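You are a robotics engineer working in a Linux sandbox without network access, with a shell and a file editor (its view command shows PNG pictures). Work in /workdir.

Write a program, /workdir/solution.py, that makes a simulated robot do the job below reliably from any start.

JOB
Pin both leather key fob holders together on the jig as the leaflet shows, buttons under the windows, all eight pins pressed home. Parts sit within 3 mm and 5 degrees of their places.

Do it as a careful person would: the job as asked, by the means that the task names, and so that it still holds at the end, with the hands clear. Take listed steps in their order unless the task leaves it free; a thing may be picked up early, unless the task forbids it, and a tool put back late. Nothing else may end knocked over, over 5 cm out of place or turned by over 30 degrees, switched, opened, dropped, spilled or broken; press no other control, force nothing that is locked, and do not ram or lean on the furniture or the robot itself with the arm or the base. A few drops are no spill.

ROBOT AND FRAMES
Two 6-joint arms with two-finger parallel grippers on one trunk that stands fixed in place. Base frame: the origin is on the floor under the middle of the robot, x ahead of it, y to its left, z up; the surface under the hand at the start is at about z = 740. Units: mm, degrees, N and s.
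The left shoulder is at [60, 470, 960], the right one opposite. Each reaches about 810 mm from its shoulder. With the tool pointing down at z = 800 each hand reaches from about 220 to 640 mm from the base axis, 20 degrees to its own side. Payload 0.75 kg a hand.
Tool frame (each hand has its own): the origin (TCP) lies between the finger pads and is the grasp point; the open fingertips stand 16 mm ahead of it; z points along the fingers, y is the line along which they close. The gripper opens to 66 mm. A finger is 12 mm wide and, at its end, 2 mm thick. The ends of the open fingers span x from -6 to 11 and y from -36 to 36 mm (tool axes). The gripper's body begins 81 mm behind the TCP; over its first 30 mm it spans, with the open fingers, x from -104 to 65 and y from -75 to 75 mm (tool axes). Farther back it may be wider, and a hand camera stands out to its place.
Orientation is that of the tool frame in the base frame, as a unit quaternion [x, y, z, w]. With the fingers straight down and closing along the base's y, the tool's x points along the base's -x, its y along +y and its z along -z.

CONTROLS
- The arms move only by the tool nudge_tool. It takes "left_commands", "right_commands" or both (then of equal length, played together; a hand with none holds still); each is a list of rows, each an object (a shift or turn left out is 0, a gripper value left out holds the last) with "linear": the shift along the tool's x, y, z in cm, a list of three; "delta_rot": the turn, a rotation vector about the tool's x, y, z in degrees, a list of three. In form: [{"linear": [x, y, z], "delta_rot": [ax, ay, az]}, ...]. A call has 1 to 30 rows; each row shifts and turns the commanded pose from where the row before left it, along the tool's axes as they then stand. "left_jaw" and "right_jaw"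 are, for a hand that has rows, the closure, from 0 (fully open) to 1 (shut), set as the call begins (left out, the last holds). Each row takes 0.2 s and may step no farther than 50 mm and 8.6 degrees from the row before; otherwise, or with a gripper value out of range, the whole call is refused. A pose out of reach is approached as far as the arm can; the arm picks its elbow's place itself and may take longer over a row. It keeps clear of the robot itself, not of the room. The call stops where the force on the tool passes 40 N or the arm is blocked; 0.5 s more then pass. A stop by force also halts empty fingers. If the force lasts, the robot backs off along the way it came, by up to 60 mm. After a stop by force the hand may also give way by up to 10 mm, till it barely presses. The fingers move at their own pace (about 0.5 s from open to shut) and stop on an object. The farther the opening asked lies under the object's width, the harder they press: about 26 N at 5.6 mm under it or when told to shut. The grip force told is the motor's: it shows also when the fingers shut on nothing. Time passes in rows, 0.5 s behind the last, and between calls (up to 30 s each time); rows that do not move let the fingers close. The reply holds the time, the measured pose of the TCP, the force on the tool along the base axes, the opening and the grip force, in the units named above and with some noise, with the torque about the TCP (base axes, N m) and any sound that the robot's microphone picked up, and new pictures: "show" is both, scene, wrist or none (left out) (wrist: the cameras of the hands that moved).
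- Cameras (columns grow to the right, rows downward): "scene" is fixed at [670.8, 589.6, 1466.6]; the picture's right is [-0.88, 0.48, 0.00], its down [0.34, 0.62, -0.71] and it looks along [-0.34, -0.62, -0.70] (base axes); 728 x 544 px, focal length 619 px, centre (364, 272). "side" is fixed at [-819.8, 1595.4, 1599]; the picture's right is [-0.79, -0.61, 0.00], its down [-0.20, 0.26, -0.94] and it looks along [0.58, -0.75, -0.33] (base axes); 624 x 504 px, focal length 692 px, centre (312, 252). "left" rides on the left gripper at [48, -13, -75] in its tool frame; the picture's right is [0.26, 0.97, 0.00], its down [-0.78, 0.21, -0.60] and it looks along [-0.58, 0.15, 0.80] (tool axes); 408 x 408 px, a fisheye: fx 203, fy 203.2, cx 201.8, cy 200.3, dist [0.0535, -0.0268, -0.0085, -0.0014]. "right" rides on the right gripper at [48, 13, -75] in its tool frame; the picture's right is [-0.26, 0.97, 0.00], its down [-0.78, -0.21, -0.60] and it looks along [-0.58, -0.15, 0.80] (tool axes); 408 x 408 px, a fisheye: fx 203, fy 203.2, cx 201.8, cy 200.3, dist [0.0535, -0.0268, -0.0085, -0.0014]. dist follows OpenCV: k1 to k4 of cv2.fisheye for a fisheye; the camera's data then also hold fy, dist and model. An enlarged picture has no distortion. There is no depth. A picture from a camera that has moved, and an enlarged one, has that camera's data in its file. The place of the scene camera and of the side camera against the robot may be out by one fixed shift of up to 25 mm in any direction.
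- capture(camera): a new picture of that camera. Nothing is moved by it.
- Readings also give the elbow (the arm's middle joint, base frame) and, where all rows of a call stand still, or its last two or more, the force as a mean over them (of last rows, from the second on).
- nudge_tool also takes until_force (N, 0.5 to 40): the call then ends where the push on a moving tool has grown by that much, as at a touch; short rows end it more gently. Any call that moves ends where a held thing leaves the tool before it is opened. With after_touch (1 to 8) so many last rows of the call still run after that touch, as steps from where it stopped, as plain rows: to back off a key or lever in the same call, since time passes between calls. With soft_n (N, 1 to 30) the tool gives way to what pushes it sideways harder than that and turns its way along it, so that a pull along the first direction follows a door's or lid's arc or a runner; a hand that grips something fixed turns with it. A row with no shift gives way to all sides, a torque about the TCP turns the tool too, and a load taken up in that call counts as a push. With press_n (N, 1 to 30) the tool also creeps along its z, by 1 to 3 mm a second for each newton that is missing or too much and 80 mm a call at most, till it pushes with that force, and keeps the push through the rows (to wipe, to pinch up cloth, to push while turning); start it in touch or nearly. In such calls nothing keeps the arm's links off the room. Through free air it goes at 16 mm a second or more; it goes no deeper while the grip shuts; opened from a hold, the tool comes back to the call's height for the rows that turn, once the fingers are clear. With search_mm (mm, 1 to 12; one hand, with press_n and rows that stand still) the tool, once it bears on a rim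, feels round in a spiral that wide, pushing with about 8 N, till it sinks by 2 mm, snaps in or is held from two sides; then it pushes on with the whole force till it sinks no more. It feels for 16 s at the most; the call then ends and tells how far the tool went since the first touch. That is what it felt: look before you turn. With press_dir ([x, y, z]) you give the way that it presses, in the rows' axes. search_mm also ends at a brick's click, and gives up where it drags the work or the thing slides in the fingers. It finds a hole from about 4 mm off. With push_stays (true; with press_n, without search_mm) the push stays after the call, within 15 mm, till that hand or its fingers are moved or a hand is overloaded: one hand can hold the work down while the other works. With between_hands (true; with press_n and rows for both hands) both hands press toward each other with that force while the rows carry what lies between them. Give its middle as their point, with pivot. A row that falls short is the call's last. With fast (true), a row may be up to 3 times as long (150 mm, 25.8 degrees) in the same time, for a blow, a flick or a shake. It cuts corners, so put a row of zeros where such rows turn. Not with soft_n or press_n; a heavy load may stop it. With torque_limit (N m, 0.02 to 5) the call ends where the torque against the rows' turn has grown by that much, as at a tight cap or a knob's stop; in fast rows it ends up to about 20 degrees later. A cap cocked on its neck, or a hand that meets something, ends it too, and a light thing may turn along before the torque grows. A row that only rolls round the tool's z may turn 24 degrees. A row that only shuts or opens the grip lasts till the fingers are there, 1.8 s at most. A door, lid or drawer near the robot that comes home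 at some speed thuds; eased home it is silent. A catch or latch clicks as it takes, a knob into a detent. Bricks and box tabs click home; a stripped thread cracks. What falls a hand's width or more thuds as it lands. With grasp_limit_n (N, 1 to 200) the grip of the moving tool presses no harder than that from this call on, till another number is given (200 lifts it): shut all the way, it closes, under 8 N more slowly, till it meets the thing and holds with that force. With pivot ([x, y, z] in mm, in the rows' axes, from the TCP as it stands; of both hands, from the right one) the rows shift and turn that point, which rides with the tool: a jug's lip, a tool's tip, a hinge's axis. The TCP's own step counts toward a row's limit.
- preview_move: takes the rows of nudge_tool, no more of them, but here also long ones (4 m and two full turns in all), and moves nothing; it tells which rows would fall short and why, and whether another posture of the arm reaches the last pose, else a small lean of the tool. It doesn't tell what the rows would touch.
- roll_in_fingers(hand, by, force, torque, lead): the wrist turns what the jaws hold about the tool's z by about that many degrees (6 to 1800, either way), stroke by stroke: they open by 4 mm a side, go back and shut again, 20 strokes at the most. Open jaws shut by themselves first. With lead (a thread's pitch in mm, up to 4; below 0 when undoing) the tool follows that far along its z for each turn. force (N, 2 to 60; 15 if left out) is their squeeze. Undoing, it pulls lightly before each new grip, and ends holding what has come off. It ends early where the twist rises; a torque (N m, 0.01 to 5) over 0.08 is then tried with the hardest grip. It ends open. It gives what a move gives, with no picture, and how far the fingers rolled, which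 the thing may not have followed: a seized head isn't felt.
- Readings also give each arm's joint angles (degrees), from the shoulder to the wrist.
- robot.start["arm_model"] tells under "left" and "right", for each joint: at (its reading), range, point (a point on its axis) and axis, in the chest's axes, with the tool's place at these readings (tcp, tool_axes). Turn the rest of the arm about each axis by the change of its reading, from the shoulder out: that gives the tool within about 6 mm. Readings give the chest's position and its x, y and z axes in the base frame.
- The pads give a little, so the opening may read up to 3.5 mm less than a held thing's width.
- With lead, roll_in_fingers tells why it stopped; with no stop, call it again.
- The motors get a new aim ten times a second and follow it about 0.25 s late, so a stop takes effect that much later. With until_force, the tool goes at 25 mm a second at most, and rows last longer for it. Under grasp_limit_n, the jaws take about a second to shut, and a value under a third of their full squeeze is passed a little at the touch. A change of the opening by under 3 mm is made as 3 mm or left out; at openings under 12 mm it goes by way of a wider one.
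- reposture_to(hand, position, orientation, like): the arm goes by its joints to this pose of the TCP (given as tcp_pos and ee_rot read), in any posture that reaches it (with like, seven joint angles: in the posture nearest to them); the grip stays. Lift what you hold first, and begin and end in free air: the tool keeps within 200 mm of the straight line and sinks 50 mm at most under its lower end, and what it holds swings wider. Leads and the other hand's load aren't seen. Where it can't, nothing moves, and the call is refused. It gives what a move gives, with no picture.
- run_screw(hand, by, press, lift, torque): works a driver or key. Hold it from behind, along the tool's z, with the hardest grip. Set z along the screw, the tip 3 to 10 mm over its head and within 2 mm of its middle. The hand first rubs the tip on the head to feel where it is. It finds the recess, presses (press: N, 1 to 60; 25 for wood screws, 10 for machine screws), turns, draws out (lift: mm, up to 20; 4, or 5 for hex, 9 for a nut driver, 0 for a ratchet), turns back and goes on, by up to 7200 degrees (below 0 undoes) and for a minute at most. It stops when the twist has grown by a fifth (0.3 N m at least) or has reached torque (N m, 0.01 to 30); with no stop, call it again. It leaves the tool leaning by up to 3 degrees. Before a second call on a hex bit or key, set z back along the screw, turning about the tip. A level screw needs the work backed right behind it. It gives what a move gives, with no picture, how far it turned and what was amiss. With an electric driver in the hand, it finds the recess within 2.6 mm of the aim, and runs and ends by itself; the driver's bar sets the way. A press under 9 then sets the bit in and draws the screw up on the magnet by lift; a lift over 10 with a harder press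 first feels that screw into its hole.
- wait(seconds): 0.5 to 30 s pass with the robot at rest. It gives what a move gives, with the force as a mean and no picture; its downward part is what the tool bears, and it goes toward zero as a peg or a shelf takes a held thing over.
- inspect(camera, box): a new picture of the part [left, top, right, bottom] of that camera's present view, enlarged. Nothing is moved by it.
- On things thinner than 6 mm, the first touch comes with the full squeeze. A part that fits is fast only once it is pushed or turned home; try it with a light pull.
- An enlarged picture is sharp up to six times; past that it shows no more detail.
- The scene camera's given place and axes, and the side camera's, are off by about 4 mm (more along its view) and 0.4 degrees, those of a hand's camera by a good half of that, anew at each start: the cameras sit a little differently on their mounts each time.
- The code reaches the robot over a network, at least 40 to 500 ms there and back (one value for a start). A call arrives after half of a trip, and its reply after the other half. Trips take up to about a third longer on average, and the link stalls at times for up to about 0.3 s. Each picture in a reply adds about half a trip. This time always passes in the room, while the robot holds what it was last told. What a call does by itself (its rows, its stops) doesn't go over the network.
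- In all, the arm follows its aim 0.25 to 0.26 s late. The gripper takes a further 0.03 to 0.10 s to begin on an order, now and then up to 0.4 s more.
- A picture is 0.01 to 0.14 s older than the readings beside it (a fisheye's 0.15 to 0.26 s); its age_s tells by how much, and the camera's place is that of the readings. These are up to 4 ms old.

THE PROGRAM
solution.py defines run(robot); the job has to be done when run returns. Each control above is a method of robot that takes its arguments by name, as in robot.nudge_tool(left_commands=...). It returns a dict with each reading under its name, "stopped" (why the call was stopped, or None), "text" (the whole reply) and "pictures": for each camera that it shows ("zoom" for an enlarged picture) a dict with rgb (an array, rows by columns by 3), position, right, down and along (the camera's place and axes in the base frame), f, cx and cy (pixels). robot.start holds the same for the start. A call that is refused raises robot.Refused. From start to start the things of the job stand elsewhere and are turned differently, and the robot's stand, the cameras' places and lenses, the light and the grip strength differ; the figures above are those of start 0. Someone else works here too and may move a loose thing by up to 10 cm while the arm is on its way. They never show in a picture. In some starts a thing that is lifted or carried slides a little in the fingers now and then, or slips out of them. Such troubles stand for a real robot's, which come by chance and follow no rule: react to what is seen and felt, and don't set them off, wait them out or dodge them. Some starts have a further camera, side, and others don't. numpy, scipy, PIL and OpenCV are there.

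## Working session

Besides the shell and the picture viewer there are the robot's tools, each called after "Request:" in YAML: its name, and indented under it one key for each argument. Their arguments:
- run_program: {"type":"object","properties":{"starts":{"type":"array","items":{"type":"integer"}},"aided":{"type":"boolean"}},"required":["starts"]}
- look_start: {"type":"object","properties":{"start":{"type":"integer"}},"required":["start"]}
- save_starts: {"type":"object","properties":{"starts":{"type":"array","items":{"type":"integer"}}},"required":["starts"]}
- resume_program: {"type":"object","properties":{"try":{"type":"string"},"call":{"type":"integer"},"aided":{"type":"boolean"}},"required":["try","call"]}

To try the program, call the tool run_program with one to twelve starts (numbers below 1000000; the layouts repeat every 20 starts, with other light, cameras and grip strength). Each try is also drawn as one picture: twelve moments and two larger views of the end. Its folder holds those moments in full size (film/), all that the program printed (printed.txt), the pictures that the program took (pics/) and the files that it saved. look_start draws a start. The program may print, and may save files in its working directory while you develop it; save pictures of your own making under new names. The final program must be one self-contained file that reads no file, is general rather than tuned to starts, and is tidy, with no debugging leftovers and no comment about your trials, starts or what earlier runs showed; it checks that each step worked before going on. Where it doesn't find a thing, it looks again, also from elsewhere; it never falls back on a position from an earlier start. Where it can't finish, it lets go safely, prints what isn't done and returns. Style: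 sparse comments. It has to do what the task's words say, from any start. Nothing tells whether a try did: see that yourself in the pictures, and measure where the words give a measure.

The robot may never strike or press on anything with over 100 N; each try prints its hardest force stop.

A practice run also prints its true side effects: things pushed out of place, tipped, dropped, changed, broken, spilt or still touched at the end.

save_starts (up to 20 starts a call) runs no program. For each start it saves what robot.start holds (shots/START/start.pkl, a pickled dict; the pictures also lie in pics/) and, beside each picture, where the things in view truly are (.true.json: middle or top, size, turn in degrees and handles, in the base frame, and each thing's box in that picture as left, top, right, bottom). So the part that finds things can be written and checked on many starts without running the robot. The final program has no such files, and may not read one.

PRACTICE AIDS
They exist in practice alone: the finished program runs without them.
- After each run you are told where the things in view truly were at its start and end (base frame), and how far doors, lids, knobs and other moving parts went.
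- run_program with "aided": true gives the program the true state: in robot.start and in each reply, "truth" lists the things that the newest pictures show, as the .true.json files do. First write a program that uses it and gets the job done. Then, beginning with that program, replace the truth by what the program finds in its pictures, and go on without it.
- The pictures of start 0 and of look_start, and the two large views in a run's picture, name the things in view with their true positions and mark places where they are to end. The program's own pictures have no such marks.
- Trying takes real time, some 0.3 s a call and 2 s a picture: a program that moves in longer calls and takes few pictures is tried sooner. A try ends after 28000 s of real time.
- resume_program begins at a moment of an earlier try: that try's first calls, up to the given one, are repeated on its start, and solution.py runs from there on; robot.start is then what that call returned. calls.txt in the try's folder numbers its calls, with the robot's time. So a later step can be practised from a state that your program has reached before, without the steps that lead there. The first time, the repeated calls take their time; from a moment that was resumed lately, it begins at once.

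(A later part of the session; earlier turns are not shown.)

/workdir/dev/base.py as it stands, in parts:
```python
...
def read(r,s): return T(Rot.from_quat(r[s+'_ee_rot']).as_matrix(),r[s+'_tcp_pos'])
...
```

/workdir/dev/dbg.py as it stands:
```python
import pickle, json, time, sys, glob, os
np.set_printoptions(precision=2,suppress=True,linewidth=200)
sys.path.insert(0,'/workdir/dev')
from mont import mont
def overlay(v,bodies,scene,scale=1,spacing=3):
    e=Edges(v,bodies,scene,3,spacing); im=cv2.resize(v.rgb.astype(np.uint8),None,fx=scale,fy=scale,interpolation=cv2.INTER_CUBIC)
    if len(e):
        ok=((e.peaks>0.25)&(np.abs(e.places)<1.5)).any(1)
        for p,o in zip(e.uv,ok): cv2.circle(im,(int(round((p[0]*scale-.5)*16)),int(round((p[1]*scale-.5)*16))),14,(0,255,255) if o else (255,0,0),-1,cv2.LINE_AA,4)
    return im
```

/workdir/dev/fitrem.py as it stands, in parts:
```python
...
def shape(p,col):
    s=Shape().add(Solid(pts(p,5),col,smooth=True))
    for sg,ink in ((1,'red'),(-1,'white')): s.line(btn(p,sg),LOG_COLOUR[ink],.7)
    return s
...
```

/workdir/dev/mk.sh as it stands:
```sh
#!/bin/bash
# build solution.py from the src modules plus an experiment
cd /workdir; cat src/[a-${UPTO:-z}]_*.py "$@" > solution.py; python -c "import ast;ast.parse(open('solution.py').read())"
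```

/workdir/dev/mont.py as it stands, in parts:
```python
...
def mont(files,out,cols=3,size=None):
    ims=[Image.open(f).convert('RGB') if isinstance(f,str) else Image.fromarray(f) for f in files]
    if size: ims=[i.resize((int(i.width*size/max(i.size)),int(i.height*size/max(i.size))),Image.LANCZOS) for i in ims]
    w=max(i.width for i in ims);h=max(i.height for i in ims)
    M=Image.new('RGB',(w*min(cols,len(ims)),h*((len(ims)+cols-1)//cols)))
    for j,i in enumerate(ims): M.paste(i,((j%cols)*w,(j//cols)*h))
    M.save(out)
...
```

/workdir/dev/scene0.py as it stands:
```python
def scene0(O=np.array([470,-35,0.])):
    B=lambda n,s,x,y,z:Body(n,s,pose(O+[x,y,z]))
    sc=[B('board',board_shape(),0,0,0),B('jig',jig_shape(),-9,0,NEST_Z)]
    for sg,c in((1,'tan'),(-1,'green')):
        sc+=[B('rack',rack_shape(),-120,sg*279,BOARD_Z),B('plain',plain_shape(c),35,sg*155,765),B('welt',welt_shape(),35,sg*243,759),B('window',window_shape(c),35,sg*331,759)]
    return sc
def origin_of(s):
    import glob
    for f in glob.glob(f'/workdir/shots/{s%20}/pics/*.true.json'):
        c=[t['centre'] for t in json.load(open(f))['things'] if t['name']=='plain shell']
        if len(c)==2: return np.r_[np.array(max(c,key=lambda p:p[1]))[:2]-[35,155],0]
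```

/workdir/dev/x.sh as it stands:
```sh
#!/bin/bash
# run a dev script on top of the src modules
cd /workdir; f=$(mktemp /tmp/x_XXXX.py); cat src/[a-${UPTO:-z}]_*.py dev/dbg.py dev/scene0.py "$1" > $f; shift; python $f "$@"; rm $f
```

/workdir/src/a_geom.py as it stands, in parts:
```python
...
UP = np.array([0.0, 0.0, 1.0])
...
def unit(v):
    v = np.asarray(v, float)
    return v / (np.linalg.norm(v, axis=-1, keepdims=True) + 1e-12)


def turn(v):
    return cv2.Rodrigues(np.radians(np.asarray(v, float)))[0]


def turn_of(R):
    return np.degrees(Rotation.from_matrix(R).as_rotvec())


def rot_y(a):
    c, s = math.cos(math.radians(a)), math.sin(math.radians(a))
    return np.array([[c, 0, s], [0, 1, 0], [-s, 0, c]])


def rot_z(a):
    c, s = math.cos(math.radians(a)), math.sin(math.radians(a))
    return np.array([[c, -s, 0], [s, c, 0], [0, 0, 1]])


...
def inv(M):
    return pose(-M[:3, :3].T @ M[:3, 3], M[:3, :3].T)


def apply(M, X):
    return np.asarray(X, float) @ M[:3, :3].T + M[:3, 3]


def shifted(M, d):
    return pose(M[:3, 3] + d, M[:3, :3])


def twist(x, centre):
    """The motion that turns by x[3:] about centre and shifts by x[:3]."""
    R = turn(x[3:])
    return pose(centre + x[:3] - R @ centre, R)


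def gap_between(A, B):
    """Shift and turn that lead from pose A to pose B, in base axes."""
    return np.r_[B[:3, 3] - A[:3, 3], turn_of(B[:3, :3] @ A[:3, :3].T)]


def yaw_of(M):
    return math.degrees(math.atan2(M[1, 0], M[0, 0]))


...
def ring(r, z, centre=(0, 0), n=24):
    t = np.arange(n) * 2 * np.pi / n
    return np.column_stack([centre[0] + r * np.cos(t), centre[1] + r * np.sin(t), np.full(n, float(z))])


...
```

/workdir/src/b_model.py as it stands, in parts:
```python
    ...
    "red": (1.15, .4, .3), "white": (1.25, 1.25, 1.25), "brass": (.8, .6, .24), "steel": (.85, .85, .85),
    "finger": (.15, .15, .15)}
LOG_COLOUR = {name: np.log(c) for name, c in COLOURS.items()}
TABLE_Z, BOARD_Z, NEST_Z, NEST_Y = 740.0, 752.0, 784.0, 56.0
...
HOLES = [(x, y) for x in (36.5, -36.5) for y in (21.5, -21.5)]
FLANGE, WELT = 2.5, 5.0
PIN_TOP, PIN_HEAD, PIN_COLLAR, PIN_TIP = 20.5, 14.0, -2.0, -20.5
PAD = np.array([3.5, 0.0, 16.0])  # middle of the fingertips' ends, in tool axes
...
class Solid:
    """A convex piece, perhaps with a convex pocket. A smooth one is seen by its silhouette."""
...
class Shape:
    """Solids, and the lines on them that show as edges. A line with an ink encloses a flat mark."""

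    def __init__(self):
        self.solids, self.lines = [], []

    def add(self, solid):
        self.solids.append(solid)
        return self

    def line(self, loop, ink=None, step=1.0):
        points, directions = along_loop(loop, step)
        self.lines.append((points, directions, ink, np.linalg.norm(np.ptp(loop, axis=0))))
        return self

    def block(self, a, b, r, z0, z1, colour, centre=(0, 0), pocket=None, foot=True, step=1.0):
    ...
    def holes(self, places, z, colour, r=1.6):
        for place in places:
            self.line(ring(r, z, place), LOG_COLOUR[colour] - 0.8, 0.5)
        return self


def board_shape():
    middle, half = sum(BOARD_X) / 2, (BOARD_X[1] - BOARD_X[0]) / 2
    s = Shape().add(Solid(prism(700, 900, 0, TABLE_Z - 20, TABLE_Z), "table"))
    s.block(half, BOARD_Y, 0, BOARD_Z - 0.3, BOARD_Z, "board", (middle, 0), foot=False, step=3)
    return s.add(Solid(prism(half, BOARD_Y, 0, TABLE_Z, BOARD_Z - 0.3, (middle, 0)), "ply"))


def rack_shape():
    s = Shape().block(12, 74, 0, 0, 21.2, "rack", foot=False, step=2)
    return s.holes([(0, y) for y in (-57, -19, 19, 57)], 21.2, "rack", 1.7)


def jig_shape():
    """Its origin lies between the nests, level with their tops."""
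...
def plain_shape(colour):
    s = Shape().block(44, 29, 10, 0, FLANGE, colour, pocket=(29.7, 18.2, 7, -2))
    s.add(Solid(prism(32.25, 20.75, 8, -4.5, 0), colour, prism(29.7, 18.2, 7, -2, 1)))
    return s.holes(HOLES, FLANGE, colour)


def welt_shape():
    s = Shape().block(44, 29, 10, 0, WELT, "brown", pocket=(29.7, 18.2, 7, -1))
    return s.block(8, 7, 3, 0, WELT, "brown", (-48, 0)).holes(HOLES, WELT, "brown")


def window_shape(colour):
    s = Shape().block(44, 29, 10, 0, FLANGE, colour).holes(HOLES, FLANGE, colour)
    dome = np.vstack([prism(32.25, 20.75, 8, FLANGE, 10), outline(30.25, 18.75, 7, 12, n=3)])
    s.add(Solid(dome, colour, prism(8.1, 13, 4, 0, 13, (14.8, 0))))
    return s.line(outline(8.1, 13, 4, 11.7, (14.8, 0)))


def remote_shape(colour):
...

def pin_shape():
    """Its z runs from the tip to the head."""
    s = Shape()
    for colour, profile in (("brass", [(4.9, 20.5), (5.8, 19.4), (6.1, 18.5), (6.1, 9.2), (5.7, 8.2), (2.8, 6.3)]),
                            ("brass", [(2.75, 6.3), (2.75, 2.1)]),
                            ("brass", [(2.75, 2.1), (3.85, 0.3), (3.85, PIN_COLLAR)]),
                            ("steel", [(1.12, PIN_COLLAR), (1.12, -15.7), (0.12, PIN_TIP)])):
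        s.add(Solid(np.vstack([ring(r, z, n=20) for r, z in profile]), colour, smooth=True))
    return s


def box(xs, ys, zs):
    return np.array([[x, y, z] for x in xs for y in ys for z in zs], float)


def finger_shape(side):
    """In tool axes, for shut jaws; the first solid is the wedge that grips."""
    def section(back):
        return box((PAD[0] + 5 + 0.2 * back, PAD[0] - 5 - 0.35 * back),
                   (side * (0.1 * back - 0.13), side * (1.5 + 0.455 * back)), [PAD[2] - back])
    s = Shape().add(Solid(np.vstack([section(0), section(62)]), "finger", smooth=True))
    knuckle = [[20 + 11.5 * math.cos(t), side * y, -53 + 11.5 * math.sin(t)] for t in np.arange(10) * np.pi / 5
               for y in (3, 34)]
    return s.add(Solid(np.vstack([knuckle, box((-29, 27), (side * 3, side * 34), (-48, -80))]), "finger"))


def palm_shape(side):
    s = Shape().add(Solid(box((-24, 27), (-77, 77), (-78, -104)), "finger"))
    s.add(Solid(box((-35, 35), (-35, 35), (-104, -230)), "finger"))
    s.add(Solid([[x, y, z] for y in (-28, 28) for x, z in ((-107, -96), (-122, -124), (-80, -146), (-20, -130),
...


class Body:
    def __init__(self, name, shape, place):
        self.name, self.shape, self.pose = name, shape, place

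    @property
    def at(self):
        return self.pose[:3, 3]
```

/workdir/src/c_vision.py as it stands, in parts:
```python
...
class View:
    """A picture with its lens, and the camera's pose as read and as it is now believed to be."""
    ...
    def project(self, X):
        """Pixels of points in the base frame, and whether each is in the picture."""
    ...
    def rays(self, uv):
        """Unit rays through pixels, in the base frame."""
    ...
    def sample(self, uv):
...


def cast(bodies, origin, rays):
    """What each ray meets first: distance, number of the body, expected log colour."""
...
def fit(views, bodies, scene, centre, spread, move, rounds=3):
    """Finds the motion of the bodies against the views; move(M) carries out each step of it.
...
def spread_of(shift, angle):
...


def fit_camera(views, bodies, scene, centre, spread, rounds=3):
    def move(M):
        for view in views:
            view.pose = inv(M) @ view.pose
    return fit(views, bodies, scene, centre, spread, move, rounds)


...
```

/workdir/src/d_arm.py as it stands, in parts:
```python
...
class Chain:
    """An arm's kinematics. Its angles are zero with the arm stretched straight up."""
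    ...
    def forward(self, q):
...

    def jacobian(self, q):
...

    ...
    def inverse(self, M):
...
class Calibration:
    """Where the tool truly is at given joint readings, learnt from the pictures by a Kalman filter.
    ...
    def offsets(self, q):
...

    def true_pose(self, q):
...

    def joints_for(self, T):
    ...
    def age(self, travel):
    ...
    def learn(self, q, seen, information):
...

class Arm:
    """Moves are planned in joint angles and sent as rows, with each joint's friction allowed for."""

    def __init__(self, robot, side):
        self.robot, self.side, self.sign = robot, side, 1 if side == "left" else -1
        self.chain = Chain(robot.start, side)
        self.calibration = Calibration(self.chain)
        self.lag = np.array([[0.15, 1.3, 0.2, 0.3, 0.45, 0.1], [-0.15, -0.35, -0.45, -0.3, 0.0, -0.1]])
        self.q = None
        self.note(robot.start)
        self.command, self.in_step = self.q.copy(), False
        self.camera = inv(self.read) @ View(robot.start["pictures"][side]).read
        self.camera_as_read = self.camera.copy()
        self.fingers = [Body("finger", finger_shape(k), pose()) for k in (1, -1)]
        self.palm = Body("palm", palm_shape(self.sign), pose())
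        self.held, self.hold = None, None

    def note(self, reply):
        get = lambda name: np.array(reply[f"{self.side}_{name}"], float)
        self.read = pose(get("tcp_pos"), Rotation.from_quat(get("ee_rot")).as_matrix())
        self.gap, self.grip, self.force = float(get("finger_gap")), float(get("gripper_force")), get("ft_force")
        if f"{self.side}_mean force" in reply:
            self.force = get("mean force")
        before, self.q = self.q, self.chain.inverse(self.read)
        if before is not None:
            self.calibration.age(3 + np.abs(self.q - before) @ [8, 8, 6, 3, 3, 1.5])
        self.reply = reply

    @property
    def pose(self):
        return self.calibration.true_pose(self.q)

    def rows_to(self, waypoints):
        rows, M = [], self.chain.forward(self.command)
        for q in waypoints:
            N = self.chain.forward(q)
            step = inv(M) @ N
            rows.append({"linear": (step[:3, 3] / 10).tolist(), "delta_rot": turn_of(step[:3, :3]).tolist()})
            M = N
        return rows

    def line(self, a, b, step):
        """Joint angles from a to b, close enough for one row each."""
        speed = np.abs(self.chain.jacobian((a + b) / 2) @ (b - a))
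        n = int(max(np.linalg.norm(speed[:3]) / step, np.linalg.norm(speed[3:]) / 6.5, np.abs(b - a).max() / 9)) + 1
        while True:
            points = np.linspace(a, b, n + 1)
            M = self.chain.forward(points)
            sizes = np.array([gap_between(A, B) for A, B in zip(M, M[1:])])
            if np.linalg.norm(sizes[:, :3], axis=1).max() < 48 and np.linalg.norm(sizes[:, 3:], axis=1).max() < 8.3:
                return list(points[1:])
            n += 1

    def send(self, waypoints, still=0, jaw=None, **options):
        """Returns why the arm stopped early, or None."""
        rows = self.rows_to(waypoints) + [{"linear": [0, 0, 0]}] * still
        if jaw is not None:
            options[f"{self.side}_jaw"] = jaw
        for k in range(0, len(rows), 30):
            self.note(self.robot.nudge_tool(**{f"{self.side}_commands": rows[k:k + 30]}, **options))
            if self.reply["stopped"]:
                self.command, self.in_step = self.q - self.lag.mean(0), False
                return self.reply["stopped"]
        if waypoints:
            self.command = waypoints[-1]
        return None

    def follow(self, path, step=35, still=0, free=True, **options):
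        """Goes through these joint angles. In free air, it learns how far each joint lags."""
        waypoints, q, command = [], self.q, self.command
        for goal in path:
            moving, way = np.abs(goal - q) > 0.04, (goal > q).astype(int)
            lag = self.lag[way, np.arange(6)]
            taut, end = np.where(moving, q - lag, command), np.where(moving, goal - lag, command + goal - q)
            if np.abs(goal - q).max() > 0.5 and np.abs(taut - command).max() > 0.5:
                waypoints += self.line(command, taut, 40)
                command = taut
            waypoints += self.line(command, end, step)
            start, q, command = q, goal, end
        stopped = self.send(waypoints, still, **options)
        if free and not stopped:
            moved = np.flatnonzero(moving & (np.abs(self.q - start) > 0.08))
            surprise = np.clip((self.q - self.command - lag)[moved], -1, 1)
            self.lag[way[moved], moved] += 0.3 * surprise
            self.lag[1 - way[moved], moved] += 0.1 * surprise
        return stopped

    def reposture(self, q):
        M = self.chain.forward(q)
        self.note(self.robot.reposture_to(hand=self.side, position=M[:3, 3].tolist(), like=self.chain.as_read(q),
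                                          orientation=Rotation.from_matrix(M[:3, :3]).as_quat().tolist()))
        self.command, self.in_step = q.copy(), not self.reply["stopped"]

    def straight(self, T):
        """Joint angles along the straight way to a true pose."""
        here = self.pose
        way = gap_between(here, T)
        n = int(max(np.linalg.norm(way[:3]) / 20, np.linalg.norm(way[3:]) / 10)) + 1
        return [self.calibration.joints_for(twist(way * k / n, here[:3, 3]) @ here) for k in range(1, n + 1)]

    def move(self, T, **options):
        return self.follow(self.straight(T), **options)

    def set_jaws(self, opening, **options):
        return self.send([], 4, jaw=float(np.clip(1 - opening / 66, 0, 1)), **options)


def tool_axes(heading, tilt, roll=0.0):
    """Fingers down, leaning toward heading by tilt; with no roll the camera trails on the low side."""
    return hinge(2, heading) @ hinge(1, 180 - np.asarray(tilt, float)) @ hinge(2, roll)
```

```bash
cd /workdir; python - <<'E'
s=open('src/b_model.py').read()
s=s.replace("PIN_TOP, PIN_HEAD, PIN_COLLAR, PIN_TIP = 20.5, 14.0, -2.0, -20.5","PIN_RADIUS, PIN_TOP, PIN_COLLAR, PIN_TIP = 6.1, 6.5, -16.0, -34.5")
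a=s.index('def pin_shape'); b=s.index('def box(')
s=s[:a]+'''def pin_shape():
    """Its z runs from the tip to the head, its origin is the middle of the head."""
    s = Shape()
    head = [(4.9, PIN_TOP), (5.8, 5.4), (PIN_RADIUS, 4.5), (PIN_RADIUS, -4.8), (5.7, -5.8), (2.8, -7.7)]
    for colour, profile in (("brass", head), ("brass", [(2.75, -7.7), (2.75, -11.9)]),
                            ("brass", [(2.75, -11.9), (3.85, -13.7), (3.85, PIN_COLLAR)]),
                            ("steel", [(1.12, PIN_COLLAR), (1.12, -29.7), (0.12, PIN_TIP)])):
        s.add(Solid(np.vstack([ring(r, z, n=20) for r, z in profile]), colour, smooth=True))
    return s


def leaflet_shape():
    """Its origin is the middle of its lower edge."""
    lean = pose(R=rot_y(30))
    s = Shape().add(Solid(apply(lean, box((0, 2), (-218, 218), (0, 291))), "paper"))
    s.line(apply(lean, [[0, -218, 0], [0, 218, 0], [0, 218, 291], [0, -218, 291]]), step=4)
    s.bulk = [apply(lean, box((-12, 2), (-235, 235), (z, z + 8))) for z in range(0, 310, 8)]
    return s


'''+s[b:]
s=s.replace('''    """Solids, and the lines on them that show as edges. A line with an ink encloses a flat mark."""

    def __init__(self):
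        self.solids, self.lines = [], []''','''    """Solids, and the lines on them that show as edges. A line with an ink encloses a flat mark.

    The bulk, where given, is what the hands keep off in place of the solids.
    """

    def __init__(self):
        self.solids, self.lines, self.bulk = [], [], None''')
s=s.replace('''    return s.block(8, 7, 3, 0, WELT, "brown", (-48, 0)).holes(HOLES, WELT, "brown")''','''    s.block(8, 7, 3, 0, WELT, "brown", (-48, 0)).holes(HOLES, WELT, "brown")
    s.bulk = [solid.points for solid in s.solids] + [ring(13, WELT, (-64, 0))]
    return s''')
s=s.replace('''"finger": (.15, .15, .15)}''','''"finger": (.15, .15, .15), "paper": (1.35, 1.3, 1.2)}''')
s=s.replace('''for t in np.arange(10) * np.pi / 5
               for y in (3, 34)]''','''for t in np.arange(10) * np.pi / 5
               for y in (7, 34)]''').replace("(side * 3, side * 34)","(side * 6, side * 34)")
s=s.replace('''class Body:
    def __init__(self, name, shape, place):
        self.name, self.shape, self.pose = name, shape, place
''','''class Body:
    def __init__(self, kind, shape, place, side=0):
        self.kind, self.shape, self.pose, self.side = kind, shape, place, side

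    def __str__(self):
        return f"{self.shape.solids[0].colour} {self.kind}"
''')
s=s.replace('''def board_shape():''','''def platform_shape():
    return Shape().add(Solid(box((-300, 205), (-620, 620), (TABLE_Z, 845)), "finger"))


def board_shape():''')
open('src/b_model.py','w').write(s)

s=open('src/c_vision.py').read()
a=s.index('def fit_camera')
s=s[:a]+'''def fit_camera(views, bodies, scene, centre, spread, rounds=3, riders=()):
    """Moves the views, and the bodies that ride with them, until they see the bodies where they are."""
    def move(M):
        for thing in (*views, *riders):
            thing.pose = inv(M) @ thing.pose
    return fit(views, bodies, scene, centre, spread, move, rounds)


def fit_body(views, body, scene, spread, rounds=3, centre=None):
    def move(M):
        body.pose = M @ body.pose
    others = [b for b in scene if b is not body]
    return fit(views, [body], others + [body], body.at.copy() if centre is None else centre, spread, move, rounds)


def board_colour(view, scene):
    """The log colour of the board in this picture, which everything else is judged against."""
    uv = (np.mgrid[0:1:40j, 0:1:40j].reshape(2, -1).T * 0.9 + 0.05) * view.size
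    colour = cast(scene, view.pose[:3, 3], view.rays(uv))[2]
    seen = np.log(view.sample(uv[None])[0] + 6) - colour
    on_board = np.all(np.abs(colour) < 0.01, axis=1) & view.project(view.pose[:3, 3] + view.rays(uv))[1]
    return np.median(seen[on_board] if on_board.sum() > 20 else seen, axis=0)


def spot(view, body, scene, low, high, count):
    """Poses between two corners on the bench where the picture has the body's colour in the body's form."""
    cell, solid = 1.5, body.shape.solids[0]
    level = body.at[2] + solid.centre[2] * body.pose[2, 2]
    x, y = np.meshgrid(np.arange(low[0], high[0], cell), np.arange(low[1], high[1], cell), indexing="ij")
    uv, seen = view.project(np.stack([x, y, np.full(x.shape, level)], -1))
    off = np.log(view.sample(uv) + 6) - board_colour(view, scene) - LOG_COLOUR[solid.colour]
    yellower = off[..., 1] - off[..., 2]
    if solid.colour == "brass":
        yellower = np.minimum(yellower - 0.1, 0)
    unlike = (off.mean(-1) / 0.6) ** 2 + ((off[..., 0] - off[..., 1]) / 0.2) ** 2 + (yellower / 0.25) ** 2
    likeness = (np.exp(-unlike / 2) * seen).astype(np.float32)

    n = int(np.linalg.norm(solid.points, axis=1).max() / cell) + 12
    grid = np.mgrid[-n:n + 1, -n:n + 1, 0:1].reshape(3, -1).T * cell
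    scores, yaws = [], np.arange(0, 360, 15)
    for yaw in yaws:
        turned = Body(body.kind, body.shape, pose(R=rot_z(yaw) @ body.pose[:3, :3]))
        _, owner, colour = cast([turned], 1000 * UP, unit(grid - 1000 * UP))
        hue = colour - LOG_COLOUR[solid.colour]
        inside = ((owner == 0) & (np.ptp(hue, axis=1) < 0.01)).reshape(2 * n + 1, -1).astype(np.float32)
        around = cv2.dilate(inside, np.ones((9, 9))) - cv2.dilate(inside, np.ones((3, 3)))
        scores.append(cv2.filter2D(likeness, -1, inside / inside.sum() - around / around.sum()))
    best, found = np.max(scores, axis=0), []
    for _ in range(count):
        i, j = np.unravel_index(best.argmax(), best.shape)
        if best[i, j] < 0.18:
            break
        yaw = yaws[np.argmax([s[i, j] for s in scores])]
        found.append(pose([x[i, j], y[i, j], body.at[2]], rot_z(yaw) @ body.pose[:3, :3]))
        best[np.hypot(x - x[i, j], y - y[i, j]) < 0.6 * solid.radius + 6] = 0
    return found
'''
open('src/c_vision.py','w').write(s)

s=open('src/d_arm.py').read()
a=s.index('class Arm:'); b=s.index('def tool_axes')
s=s[:a]+'''class Arm:
    """Moves are planned in joint angles and sent as rows, with each joint's friction allowed for."""

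    def __init__(self, robot, side):
        self.robot, self.side, self.sign = robot, side, 1 if side == "left" else -1
        self.chain = Chain(robot.start, side)
        self.calibration = Calibration(self.chain)
        self.sag, self.play = np.array([0, 0.45, -0.1, 0, 0.2, 0]), np.array([0.12, 0.85, 0.3, 0.12, 0.17, 0.15])
        self.q, self.way = None, np.zeros(6)
        self.note(robot.start)
        self.command = self.q.copy()
        self.lens = View(robot.start["pictures"][side])
        self.camera = inv(self.read) @ self.lens.read
        self.camera_as_read = self.camera.copy()
        self.fingers = [Body("finger", finger_shape(k), pose(), k) for k in (1, -1)]
        self.palm = Body("palm", palm_shape(self.sign), pose())
        self.held, self.hold = None, None

    def note(self, reply):
        def get(name):
            return np.array(reply[f"{self.side}_{name}"], float)
        self.reply, self.gap = reply, float(get("finger_gap"))
        self.force = get("mean force" if f"{self.side}_mean force" in reply else "ft_force")
        self.note_pose(pose(get("tcp_pos"), Rotation.from_quat(get("ee_rot")).as_matrix()))

    def note_pose(self, read):
        before, self.read, self.q = self.q, read, self.chain.inverse(read)
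        if before is not None:
            self.calibration.age(1 + np.abs(self.q - before) @ [8, 8, 6, 3, 3, 1.5])

    @property
    def pose(self):
        return self.calibration.true_pose(self.q)

    def riders(self):
        """The hand's own parts and what it holds, each put where it now is."""
        T = self.palm.pose = self.pose
        for finger in self.fingers:
            finger.pose = T @ pose([0, finger.side * self.gap / 2, 0])
        if self.held:
            self.held.pose = T @ self.hold
        return self.fingers + [self.palm] + [self.held] * bool(self.held)

    def send(self, waypoints, still=0, opening=None, **options):
        """Commands these joint angles, a row each. Returns why the arm stopped early, or None."""
        rows, M = [], self.chain.forward(self.command)
        for q in waypoints:
            N = self.chain.forward(q)
            step, M = inv(M) @ N, N
            rows.append({"linear": (step[:3, 3] / 10).tolist(), "delta_rot": turn_of(step[:3, :3]).round(6).tolist()})
        rows += [{"linear": [0, 0, 0]}] * still
        if opening is not None:
            options[f"{self.side}_jaw"] = float(np.clip(1 - opening / 66, 0, 1))
        for k in range(0, len(rows), 30):
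            self.note(self.robot.nudge_tool(**{f"{self.side}_commands": rows[k:k + 30]}, **options))
            if self.reply["stopped"]:
                self.command = self.q.copy()
                return self.reply["stopped"]
        if waypoints:
            self.command = waypoints[-1]
        return None

    def line(self, a, b, step):
        """Joint angles from a to b, close enough for one row each."""
        for n in range(1 + int(np.abs(b - a).max() / 9), 200):
            points = np.linspace(a, b, n + 1)
            M = self.chain.forward(points)
            turned = Rotation.from_matrix(M[1:, :3, :3] @ np.swapaxes(M[:-1, :3, :3], 1, 2)).magnitude()
            if np.linalg.norm(np.diff(M[:, :3, 3], axis=0), axis=1).max() < step and np.degrees(turned.max()) < 8:
                break
        return list(points[1:])

    def learn_friction(self, q, command):
        """A joint that has moved rests at the edge of its play, behind its command."""
        way = np.sign(self.q - q)
        moved = (np.abs(self.q - q) > 0.1) & (way == np.sign(self.command - command))
        surprise = np.clip(self.q - self.command - self.sag + way * self.play, -1, 1) * moved
        self.play = np.clip(self.play - 0.15 * way * surprise * (way == -self.way), 0.05, 1.3)
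        self.sag += 0.6 * surprise
        self.way = np.where(moved, way, self.way)

    def follow(self, path, step=40, free=True, **options):
        """Goes through these joint angles; free says that nothing will be touched."""
        waypoints, q, command = [], self.q, self.command
        for goal in path:
            before, moving = (q, command), np.abs(goal - q) > 0.05
            lag = np.where(moving, self.sag - np.sign(goal - q) * self.play, q - command)
            if np.abs(goal - q).max() > 0.5 and np.abs(q - lag - command).max() > 0.5:
                waypoints += self.line(command, q - lag, 45)
                command = q - lag
            waypoints += self.line(command, goal - lag, step)
            q, command = goal, goal - lag
        stopped = self.send(waypoints, **options)
        if free and not stopped:
            self.learn_friction(*before)
        return stopped

    def straight(self, T):
        """Joint angles along the straight way to a true pose."""
        here = self.pose
        way = gap_between(here, T)
        n = int(max(np.linalg.norm(way[:3]) / 25, np.linalg.norm(way[3:]) / 10)) + 1
        return [self.calibration.joints_for(twist(way * k / n, here[:3, 3]) @ here) for k in range(1, n + 1)]

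    def move(self, T, **options):
        return self.follow(self.straight(T), **options)

    def slide(self, shift, step=5, **options):
        """Shifts the command without turning it, which the arm follows more exactly than any turn."""
        M, n = self.chain.forward(self.command), int(np.linalg.norm(shift) / step) + 1
        return self.send([self.chain.inverse(shifted(M, np.multiply(shift, k / n))) for k in range(1, n + 1)], **options)

    def trim(self, point, goal, free=True, **options):
        """Brings a point given in tool axes to goal by a slide, chosen with each joint's play in mind."""
        T, q, command = self.pose, self.q, self.command
        J = self.chain.jacobian(q + self.calibration.offsets(q))
        at_point = J[:3] + np.radians(np.cross(J[3:].T, T[:3, :3] @ point)).T
        per_shift = np.linalg.inv(self.chain.jacobian(command))[:, :3]
        lag = np.clip(q - command - self.sag, -self.play, self.play)
        wanted, rng = goal - apply(T, point), np.random.default_rng(0)
        shift = wanted
        for width in (8, 4, 2, 1, 0.4, 0.15):
            tries = shift + np.vstack([np.zeros(3), width * rng.standard_normal((400, 3))])
            slack = lag - tries @ per_shift.T
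            moves = np.clip(slack, -self.play, self.play) - slack
            miss = (moves @ at_point.T - wanted) * [1, 1, 0.3]
            shift = tries[np.argmin(np.sum(miss ** 2, 1) + 0.003 * np.sum((tries - wanted) ** 2, 1))]
        stopped = self.slide(shift, **options)
        if free and not stopped:
            self.learn_friction(q, command)
        return stopped

    def set_jaws(self, opening, **options):
        return self.send([], 4, opening, **options)


'''+s[b:]
open('src/d_arm.py','w').write(s)
E
sed -i 's/b.name/b.kind/g' dev/*.py
cat > dev/e_move3.py <<'E'
np.set_printoptions(precision=2,suppress=True,linewidth=200)
def run(robot):
    out=open('dbg.txt','w'); P=lambda *a:print(*a,file=out,flush=True)
    rng=np.random.default_rng(1); tip=np.array([30,0,35.])
    for side,sg in(('left',1),('right',-1)):
      a=Arm(robot,side)
      for name,T in (('A',pose([480,sg*60,880],tool_axes(0,25,180))),('B',pose([500,sg*30,900],tool_axes(-5*sg,55,0)))):
        a.follow([a.calibration.joints_for(shifted(T,[0,0,50]))]); E=[]
        for i in range(8):
            G=shifted(T,rng.normal(size=3)*[3,3,1]); g=apply(G,tip); e=[]
            a.move(shifted(G,[0,0,25])); a.move(shifted(G,[0,0,12]),step=8); e.append(apply(a.pose,tip)-g-[0,0,12])
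            g=g+rng.normal(size=3)*[.7,.7,0]
            for h in (8,5,2.5,-2):
                a.trim(tip,g+[0,0,h]); e.append(apply(a.pose,tip)-g-[0,0,h])
            E.append(e)
        E=np.array(E); P(side,name,'rms',*np.sqrt((E**2).mean(0)),'rot',gap_between(G,a.pose)[3:]); P('  sag',a.sag,'play',a.play)
      a.follow([a.calibration.joints_for(pose([330,sg*430,1000],tool_axes(0,0)))])
E
dev/mk.sh dev/e_move3.py
```

```text
(no output)
```

Request:
run_program:
  starts: [22]
  aided: true

```text
start 22: the program ran to its end; ended at 247 s after 198 calls; force stops 0; side effects: none; picture: runs/010_start22/film.png
truly, at the start (base frame, mm): plain shell middle [555.0, 120.0, 763.0], turned 0.0 degrees; car remote middle [615.0, -90.0, 761.0], turned 153.0 degrees; ring welt middle [539.0, 208.0, 761.0], turned 0.0 degrees; window shell middle [555.0, 296.0, 765.0], turned 0.0 degrees; plain shell middle [555.0, -190.0, 763.0], turned 0.0 degrees; car remote middle [448.0, -187.0, 761.0], turned -21.0 degrees; ring welt middle [539.0, -278.0, 761.0], turned 0.0 degrees; window shell middle [555.0, -366.0, 765.0], turned 0.0 degrees; stitching pin middle [432.0, 302.0, 758.0], turned 31.0 degrees; stitching pin middle [380.0, 340.0, 758.0], turned 67.0 degrees; stitching pin middle [412.0, 149.0, 758.0], turned -41.0 degrees; stitching pin middle [628.0, 280.0, 758.0], turned 48.0 degrees; stitching pin middle [404.0, -130.0, 758.0], turned 31.0 degrees; stitching pin middle [441.0, -297.0, 758.0], turned 105.0 degrees; stitching pin middle [413.0, -25.0, 758.0], turned 98.0 degrees; stitching pin middle [376.0, -94.0, 758.0], turned -16.0 degrees
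truly, at the end (base frame, mm): plain shell middle [555.0, 120.0, 763.0], turned 0.0 degrees; car remote middle [615.0, -90.0, 761.0], turned 153.0 degrees; ring welt middle [539.0, 208.0, 761.0], turned 0.0 degrees; window shell middle [555.0, 296.0, 765.0], turned 0.0 degrees; plain shell middle [555.0, -190.0, 763.0], turned 0.0 degrees; car remote middle [448.0, -187.0, 761.0], turned -21.0 degrees; ring welt middle [539.0, -278.0, 761.0], turned 0.0 degrees; window shell middle [555.0, -366.0, 765.0], turned 0.0 degrees; stitching pin middle [432.0, 302.0, 758.0], turned 31.0 degrees; stitching pin middle [380.0, 340.0, 758.0], turned 67.0 degrees; stitching pin middle [412.0, 149.0, 758.0], turned -41.0 degrees; stitching pin middle [628.0, 280.0, 758.0], turned 48.0 degrees; stitching pin middle [404.0, -130.0, 758.0], turned 31.0 degrees; stitching pin middle [441.0, -297.0, 758.0], turned 105.0 degrees; stitching pin middle [413.0, -25.0, 758.0], turned 98.0 degrees; stitching pin middle [376.0, -94.0, 758.0], turned -16.0 degrees
```

```bash
cd /workdir; cat runs/010_*/dbg.txt
```

```text
left A rms [0.83 0.47 0.98] [0.42 0.53 1.21] [0.41 0.68 0.69] [0.55 0.34 0.6 ] [0.55 0.73 1.29] rot [ 0.14 -0.07 -0.09]
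  sag [-0.02  0.64 -0.27 -0.08  0.36  0.11] play [0.14 0.85 0.62 0.11 0.38 0.19]
left B rms [0.98 0.86 0.9 ] [0.47 0.56 1.03] [0.51 0.68 0.88] [0.57 0.76 1.45] [0.77 0.71 1.11] rot [ 0.71  0.25 -0.32]
  sag [-0.1   0.52 -0.04 -0.14  0.21  0.07] play [0.14 0.92 0.52 0.17 0.2  0.12]
right A rms [0.49 0.91 0.75] [0.54 0.99 1.05] [0.4  0.67 1.12] [0.61 0.73 0.9 ] [0.79 0.74 1.02] rot [-0.12 -0.07 -0.5 ]
  sag [ 0.04  0.84 -0.67  0.21  0.82 -0.23] play [0.14 0.96 0.52 0.07 0.13 0.06]
right B rms [0.8  0.94 0.91] [1.05 0.94 1.86] [0.54 0.57 0.75] [0.46 0.56 0.87] [0.4  0.66 1.01] rot [-0.87  0.4   0.11]
  sag [-0.05  0.68 -0.35  0.49  0.01 -0.55] play [0.16 0.96 0.43 0.25 0.11 0.25]
```

```bash
cd /workdir; cat > src/e_bench.py <<'E'


# ---------------------------------------------------------------- what is where

class Trouble(Exception):
    """A step did not work out; it may be tried again."""


LEATHER = {1: "tan", -1: "green"}
REMOTE = {1: "black", -1: "blue"}
LAYERS = {"plain shell": 0.0, "remote": 6.9, "welt": FLANGE, "window shell": FLANGE + WELT}
LYING = rot_y(-90)


def corners_of(body, margin=0.0):
    points = np.vstack([solid.points for solid in body.shape.solids])
    return apply(body.pose, box(*zip(points.min(0) - margin, points.max(0) + margin)))


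def sure(result, share=0.5, count=30):
    return result.share >= share and result.count >= count


class Bench:
    """The model of the bench, kept in step with what the cameras see."""

    def __init__(self, robot):
        self.robot = robot
        self.arms = [Arm(robot, "left"), Arm(robot, "right")]
        self.board = Body("board", board_shape(), pose())
        self.jig = Body("jig", jig_shape(), pose([-9, 0, NEST_Z]))
        self.fixed = [self.board, self.jig] + [Body("rack", rack_shape(), pose([-120, 279 * k, BOARD_Z])) for k in (1, -1)]
        self.leaflet = Body("leaflet", leaflet_shape(), pose([190, -70, TABLE_Z + 2]))
        self.platform = Body("platform", platform_shape(), pose())
        self.parts = {}
        for k, colour in LEATHER.items():
            for kind, shape, y, z in (("plain shell", plain_shape(colour), 155, 765), ("welt", welt_shape(), 243, 759),
                                      ("window shell", window_shape(colour), 331, 759)):
                self.parts[kind, k] = Body(kind, shape, pose([35, k * y, z]), k)
        self.loose = list(self.parts.values())
        for k, colour in REMOTE.items():
            self.parts["remote", k] = Body("remote", remote_shape(colour), pose([0, 0, BOARD_Z + 8.9]), k)
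        self.pin_shape = pin_shape()

    @property
    def pins(self):
        return [body for body in self.loose if body.kind == "pin"]

    def bodies(self, arm=None):
        resting = [b for b in self.loose if all(b is not a.held for a in self.arms)]
        return self.fixed + [self.leaflet, self.platform] + resting + (arm.riders() if arm else [])

    def place_of(self, kind, side):
        return self.jig.pose @ pose([0, side * NEST_Y, LAYERS[kind]])

    def floor_under(self, point, skip=None):
        bodies = [b for b in self.bodies() if b is not skip and b.kind != "pin"]
        return 1100 - cast(bodies, np.r_[point[:2], 1100.0], -UP[None])[0][0]

    # ---- pictures

    def picture(self, arm, around=None):
        """A new picture from the hand: the whole of it, or enlarged around some points."""
        if around is None:
            view = View(self.robot.capture(camera=arm.side)["pictures"][arm.side])
        else:
            arm.lens.pose = arm.pose @ arm.camera
            uv = arm.lens.project(around)[0]
            half = np.clip(np.ptp(uv, axis=0).max() / 2, 34, 150)
            middle = np.clip((uv.min(0) + uv.max(0)) / 2, half, arm.lens.size - half)
            box = [int(v) for v in (*(middle - half), *(middle + half))]
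            view = View(self.robot.inspect(camera=arm.side, box=box)["pictures"]["zoom"])
        arm.note_pose(view.read @ inv(arm.camera_as_read))
        view.pose = arm.pose @ arm.camera
        return view

    def look(self, arm, around=None, skip=None):
        """Takes a wide picture, and a close one if asked, and learns from them where the hand is."""
        marks = [b for b in self.bodies() if b in self.fixed or (b.kind in LAYERS and b is not skip)]
        views = [self.picture(arm)]
        self.register(arm, views, marks)
        if around is not None:
            views.append(self.picture(arm, around() if callable(around) else around))
        return views

    def register(self, arm, views, marks):
        calibration = arm.calibration
        for doubt in (0.7, 4, 10):
            calibration.doubt(doubt)
            scene, T = self.bodies(arm), arm.pose
            for view in views:
                view.pose = T @ arm.camera
            result = fit_camera(views, marks, scene, T[:3, 3], calibration.spread(arm.q), 4, arm.riders())
            if sure(result, 0.45, 60):
                calibration.learn(arm.q, views[0].pose @ inv(arm.camera), result.information)
                return
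        raise Trouble(f"the {arm.side} camera can't make out the bench")

    def measure_fingers(self, arm):
        """Finds how the camera sits against the fingertips."""
        tips = apply(arm.pose, box((-8, 14), (-40, 40), (2, 18)))
        view = self.picture(arm, tips)
        scene, T = self.bodies(arm), arm.pose
        result = fit_camera([view], arm.fingers, scene, view.pose[:3, 3].copy(), spread_of(2.5, 0.25), 4)
        if not sure(result, 0.5, 80):
            raise Trouble(f"the {arm.side} camera can't make out its fingers")
        arm.camera = inv(T) @ view.pose

    # ---- finding things

    def find_kit(self, view):
        """Finds the board with its kit in a picture, wherever it lies in front of the robot."""
        kit, best = self.fixed + self.loose, None
        home = [inv(self.board.pose) @ body.pose for body in kit]

        def move(M):
            for body in kit:
                body.pose = M @ body.pose

        def attempt(M, shift, angle, rounds):
            for body, place in zip(kit, home):
                body.pose = M @ place
            spread = spread_of([shift, shift, 0.1], [0.01, 0.01, angle])
            return fit([view], kit, kit, self.jig.at.copy(), spread, move, rounds), self.board.pose

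        starts = sorted(((x, y) for x in range(380, 660, 40), for_y in ()), key=None) if False else \
            sorted(((x, y) for x in range(380, 661, 40) for y in range(-160, 161, 40)), key=lambda p: math.dist(p, (500, -40)))
        for start in starts:
            found = attempt(pose([*start, 0]), 20, 3, 3)
            best = found if best is None or found[0].count > best[0].count else best
            if sure(best[0], 0.6, 200):
                break
        result, _ = attempt(best[1], 2, 0.5, 2)
        self.leaflet.pose = self.board.pose @ pose([190, -70, TABLE_Z + 2])
        return sure(result, 0.35, 120)

    def find_leaflet(self, view):
        tries = []
        for x in (160, 195, 230):
            for y in range(-200, 121, 64):
                self.leaflet.pose = self.board.pose @ pose([x, y, TABLE_Z + 2])
                spread = spread_of([18, 30, 0.1], [0.01, 0.01, 4])
                tries.append((fit_body([view], self.leaflet, self.bodies(), spread).count, self.leaflet.pose))
        self.leaflet.pose = max(tries, key=lambda t: t[0])[1]

    def refit(self, arm, views, body, shift, angle, rounds=3):
        """Fits a thing that lies about, within the freedom that its lying leaves it."""
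        if body.kind == "pin":
            axis = body.pose[:3, 2]
            level = abs(axis[2]) < 0.05
            spread = spread_of([shift, shift, 0.4 if level else 1], [1 if level else 4] * 2 + [angle])
        else:
            spread = spread_of([shift, shift, 0.3 + 0.1 * shift], [0.3 + 0.1 * angle] * 2 + [angle])
        return fit_body(views, body, self.bodies(arm), spread, rounds)

    def guesses(self, body, place, view):
        """The ways in which a thing spotted at this place may be lying."""
        eye = view.pose[:3, 3]
        ray = unit(place[:3, 3] - eye)
        rise = {"pin": PIN_RADIUS, "remote": 8.9, "plain shell": 4.5}.get(body.kind, 0.0)
        levels = {round(self.floor_under(place[:3, 3] + [dx, dy, 0], body)) for dx in (-9, 9) for dy in (-9, 9)}
        if body.kind not in ("pin", "remote"):
            levels.add(765 - rise if body.kind == "plain shell" else 759)
        for level in levels:
            at = eye + ray * (level + rise - eye[2]) / ray[2]
            for half_turn in (0, 180):
                R = rot_z(half_turn) @ place[:3, :3]
                yield pose(at - (half_turn > 0 and body.kind == "pin") * 5 * R[:, 2] * -1, R)
                if body.kind == "pin" and len(levels) > 1:
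                    yield pose(at + UP, turn(25 * np.cross(UP, R[:, 2])) @ R)
            if body.kind == "pin":
                yield pose(at, rot_y(180))

    def confirm(self, arm, body, place, wide):
        """Looks closely at a place where a thing was spotted, and puts it in the model if it is there."""
        before, body.pose = body.pose, place
        radius = np.linalg.norm(corners_of(body) - body.at, axis=1).max()
        view = self.picture(arm, body.at + radius * np.vstack([np.eye(3), -np.eye(3)]))
        tries = []
        for body.pose in self.guesses(body, place, wide):
            result = self.refit(arm, [view], body, 3, 9, 4)
            tries.append((result.count * result.share, result, body.pose))
        _, result, body.pose = max(tries, key=lambda t: t[0])
        twin = any(b is not body and b.kind == body.kind and math.dist(b.at, body.at) < 9 for b in self.loose)
        if twin or not sure(result, 0.5, 25):
            body.pose = before
            return False
        if body not in self.loose:
            self.loose.append(body)
        return True

    def seek(self, arm, view, body, near=None, most=1):
        """Looks in a wide picture for a thing, or for more pins. Returns what it has found."""
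        low, high = self.board.at[:2] + [[-250, -520], [260, 520]] if near is None else near[:2] + [[-130], [130]]
        rest = {"pin": 756, "remote": BOARD_Z + 8.9}.get(body.kind, body.at[2])
        probe = Body(body.kind, body.shape, pose([0, 0, rest], LYING if body.kind == "pin" else None))
        scene, eye, found = self.bodies(arm), view.pose[:3, 3], []
        others = [b for b in scene if b is not body]
        for place in spot(view, probe, scene, low, high, 14 if body.kind == "pin" else 3):
            ray = unit(place[:3, 3] - eye)
            first = others[cast(others, eye, ray[None])[1][0]]
            known = any(np.linalg.norm(np.cross(p.at - eye, ray)) < 10 for p in self.pins if p is not body)
            if first.kind in ("finger", "palm", "platform", "leaflet") or (known and body.kind == "pin"):
                continue
            if self.confirm(arm, body, place, view):
                found.append(body)
                if len(found) == most:
                    break
                body = Body("pin", self.pin_shape, pose())
        return found
E
python - <<'E'
s=open('/workdir/src/e_bench.py').read()
a=s.index('        starts = sorted(((x, y) for x in range(380, 660'); b=s.index('        for start in starts:')
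s=s[:a]+'''        starts = [(x, y) for x in range(380, 661, 40) for y in range(-160, 161, 40)]
        starts.sort(key=lambda p: math.dist(p, (500, -40)))
'''+s[b:]
s=s.replace("yield pose(at - (half_turn > 0 and body.kind == \"pin\") * 5 * R[:, 2] * -1, R)","yield pose(at + (5 * R[:, 2] if half_turn and body.kind == \"pin\" else 0), R)")
open('/workdir/src/e_bench.py','w').write(s)
E
cat > /tmp/t.py <<'E'
class R: pass
ims=[]
for s in range(20):
    r=R(); r.start=pickle.load(open(f'shots/{s}/start.pkl','rb')); b=Bench(r); v=View(r.start['pictures']['scene']); t=time.time()
    ok=b.find_kit(v); t1=time.time()-t
    f=fit_camera([v],b.fixed+b.loose,b.bodies(),b.jig.at,spread_of([3,3,12],.4),4); b.find_leaflet(v)
    print(s,ok,b.board.at-origin_of(s),round(yaw_of(b.board.pose),1),round(f.share,2),f.count,'leaf',(inv(b.board.pose)@b.leaflet.pose)[:2,3],round(yaw_of(b.leaflet.pose),1),round(t1,1),round(time.time()-t,1))
    ims.append(overlay(v,b.fixed+[b.leaflet],b.bodies()))
mont(ims,'/tmp/a.png',5,380)
E
dev/x.sh /tmp/t.py
```

```text
0 True [ 10.14 -13.14   0.09] 0.2 0.84 883 leaf [200.58 -92.07] 10.1 0.1 0.5
1 True [  0.92 -21.13   0.04] 0.3 0.82 684 leaf [170.65 -13.84] 10.4 0.1 0.5
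2 True [  9.21 -22.44   0.04] 0.2 0.85 799 leaf [157.97 -67.84] 3.0 5.0 5.4
3 True [  7.42 -15.29   0.03] 0.1 0.75 744 leaf [ 192.43 -118.33] 6.6 4.9 5.3
4 True [10.77  1.5   0.07] -0.0 0.84 818 leaf [190.07 -80.46] -6.3 0.1 0.5
5 True [ 21.83 -35.75   0.02] 0.6 0.84 875 leaf [184.47  24.33] -5.5 5.0 5.4
6 True [ -6.45 -36.34   0.02] -0.4 0.87 823 leaf [ 173.2  -100.91] -1.3 5.0 5.4
7 True [-3.86  3.48  0.06] 0.5 0.83 857 leaf [170.49  -5.55] 3.2 5.2 5.6
8 True [-6.82  1.82  0.  ] -0.1 0.83 650 leaf [192.96 -60.54] -4.3 0.1 0.5
9 True [-22.61  -4.98   0.02] -0.1 0.89 593 leaf [155.43 -38.71] 4.2 0.1 0.4
10 True [4.16 6.87 0.09] -0.1 0.86 794 leaf [187.68  -7.43] 7.3 0.1 0.5
11 True [-14.29   1.3    0.04] -0.2 0.83 667 leaf [181.9  -30.38] -3.9 0.1 0.5
12 True [-9.47 -0.53  0.03] 0.5 0.92 939 leaf [156.14  19.26] 3.8 4.9 5.3
13 True [-1.12 16.61  0.05] 0.4 0.93 748 leaf [ 171.48 -101.97] 7.2 0.1 0.4
14 True [  8.89 -13.     0.04] 0.7 0.83 738 leaf [194.24  -6.33] 0.9 0.1 0.5
15 True [-4.45  3.21  0.11] 0.2 0.83 945 leaf [200.92 -18.85] 9.7 0.1 0.5
16 True [15.7  -2.79  0.07] -0.1 0.8 794 leaf [210.28 -12.91] -1.4 0.1 0.5
17 True [ 11.1  -18.18   0.09] 0.0 0.83 750 leaf [190.    23.68] -5.9 0.1 0.4
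18 True [-14.84 -23.08   0.03] 0.2 0.84 829 leaf [198.81 -84.72] -4.5 4.9 5.3
19 True [ 5.81 -4.53  0.03] -0.6 0.85 717 leaf [200.1  -21.22] -13.9 4.6 4.9
```

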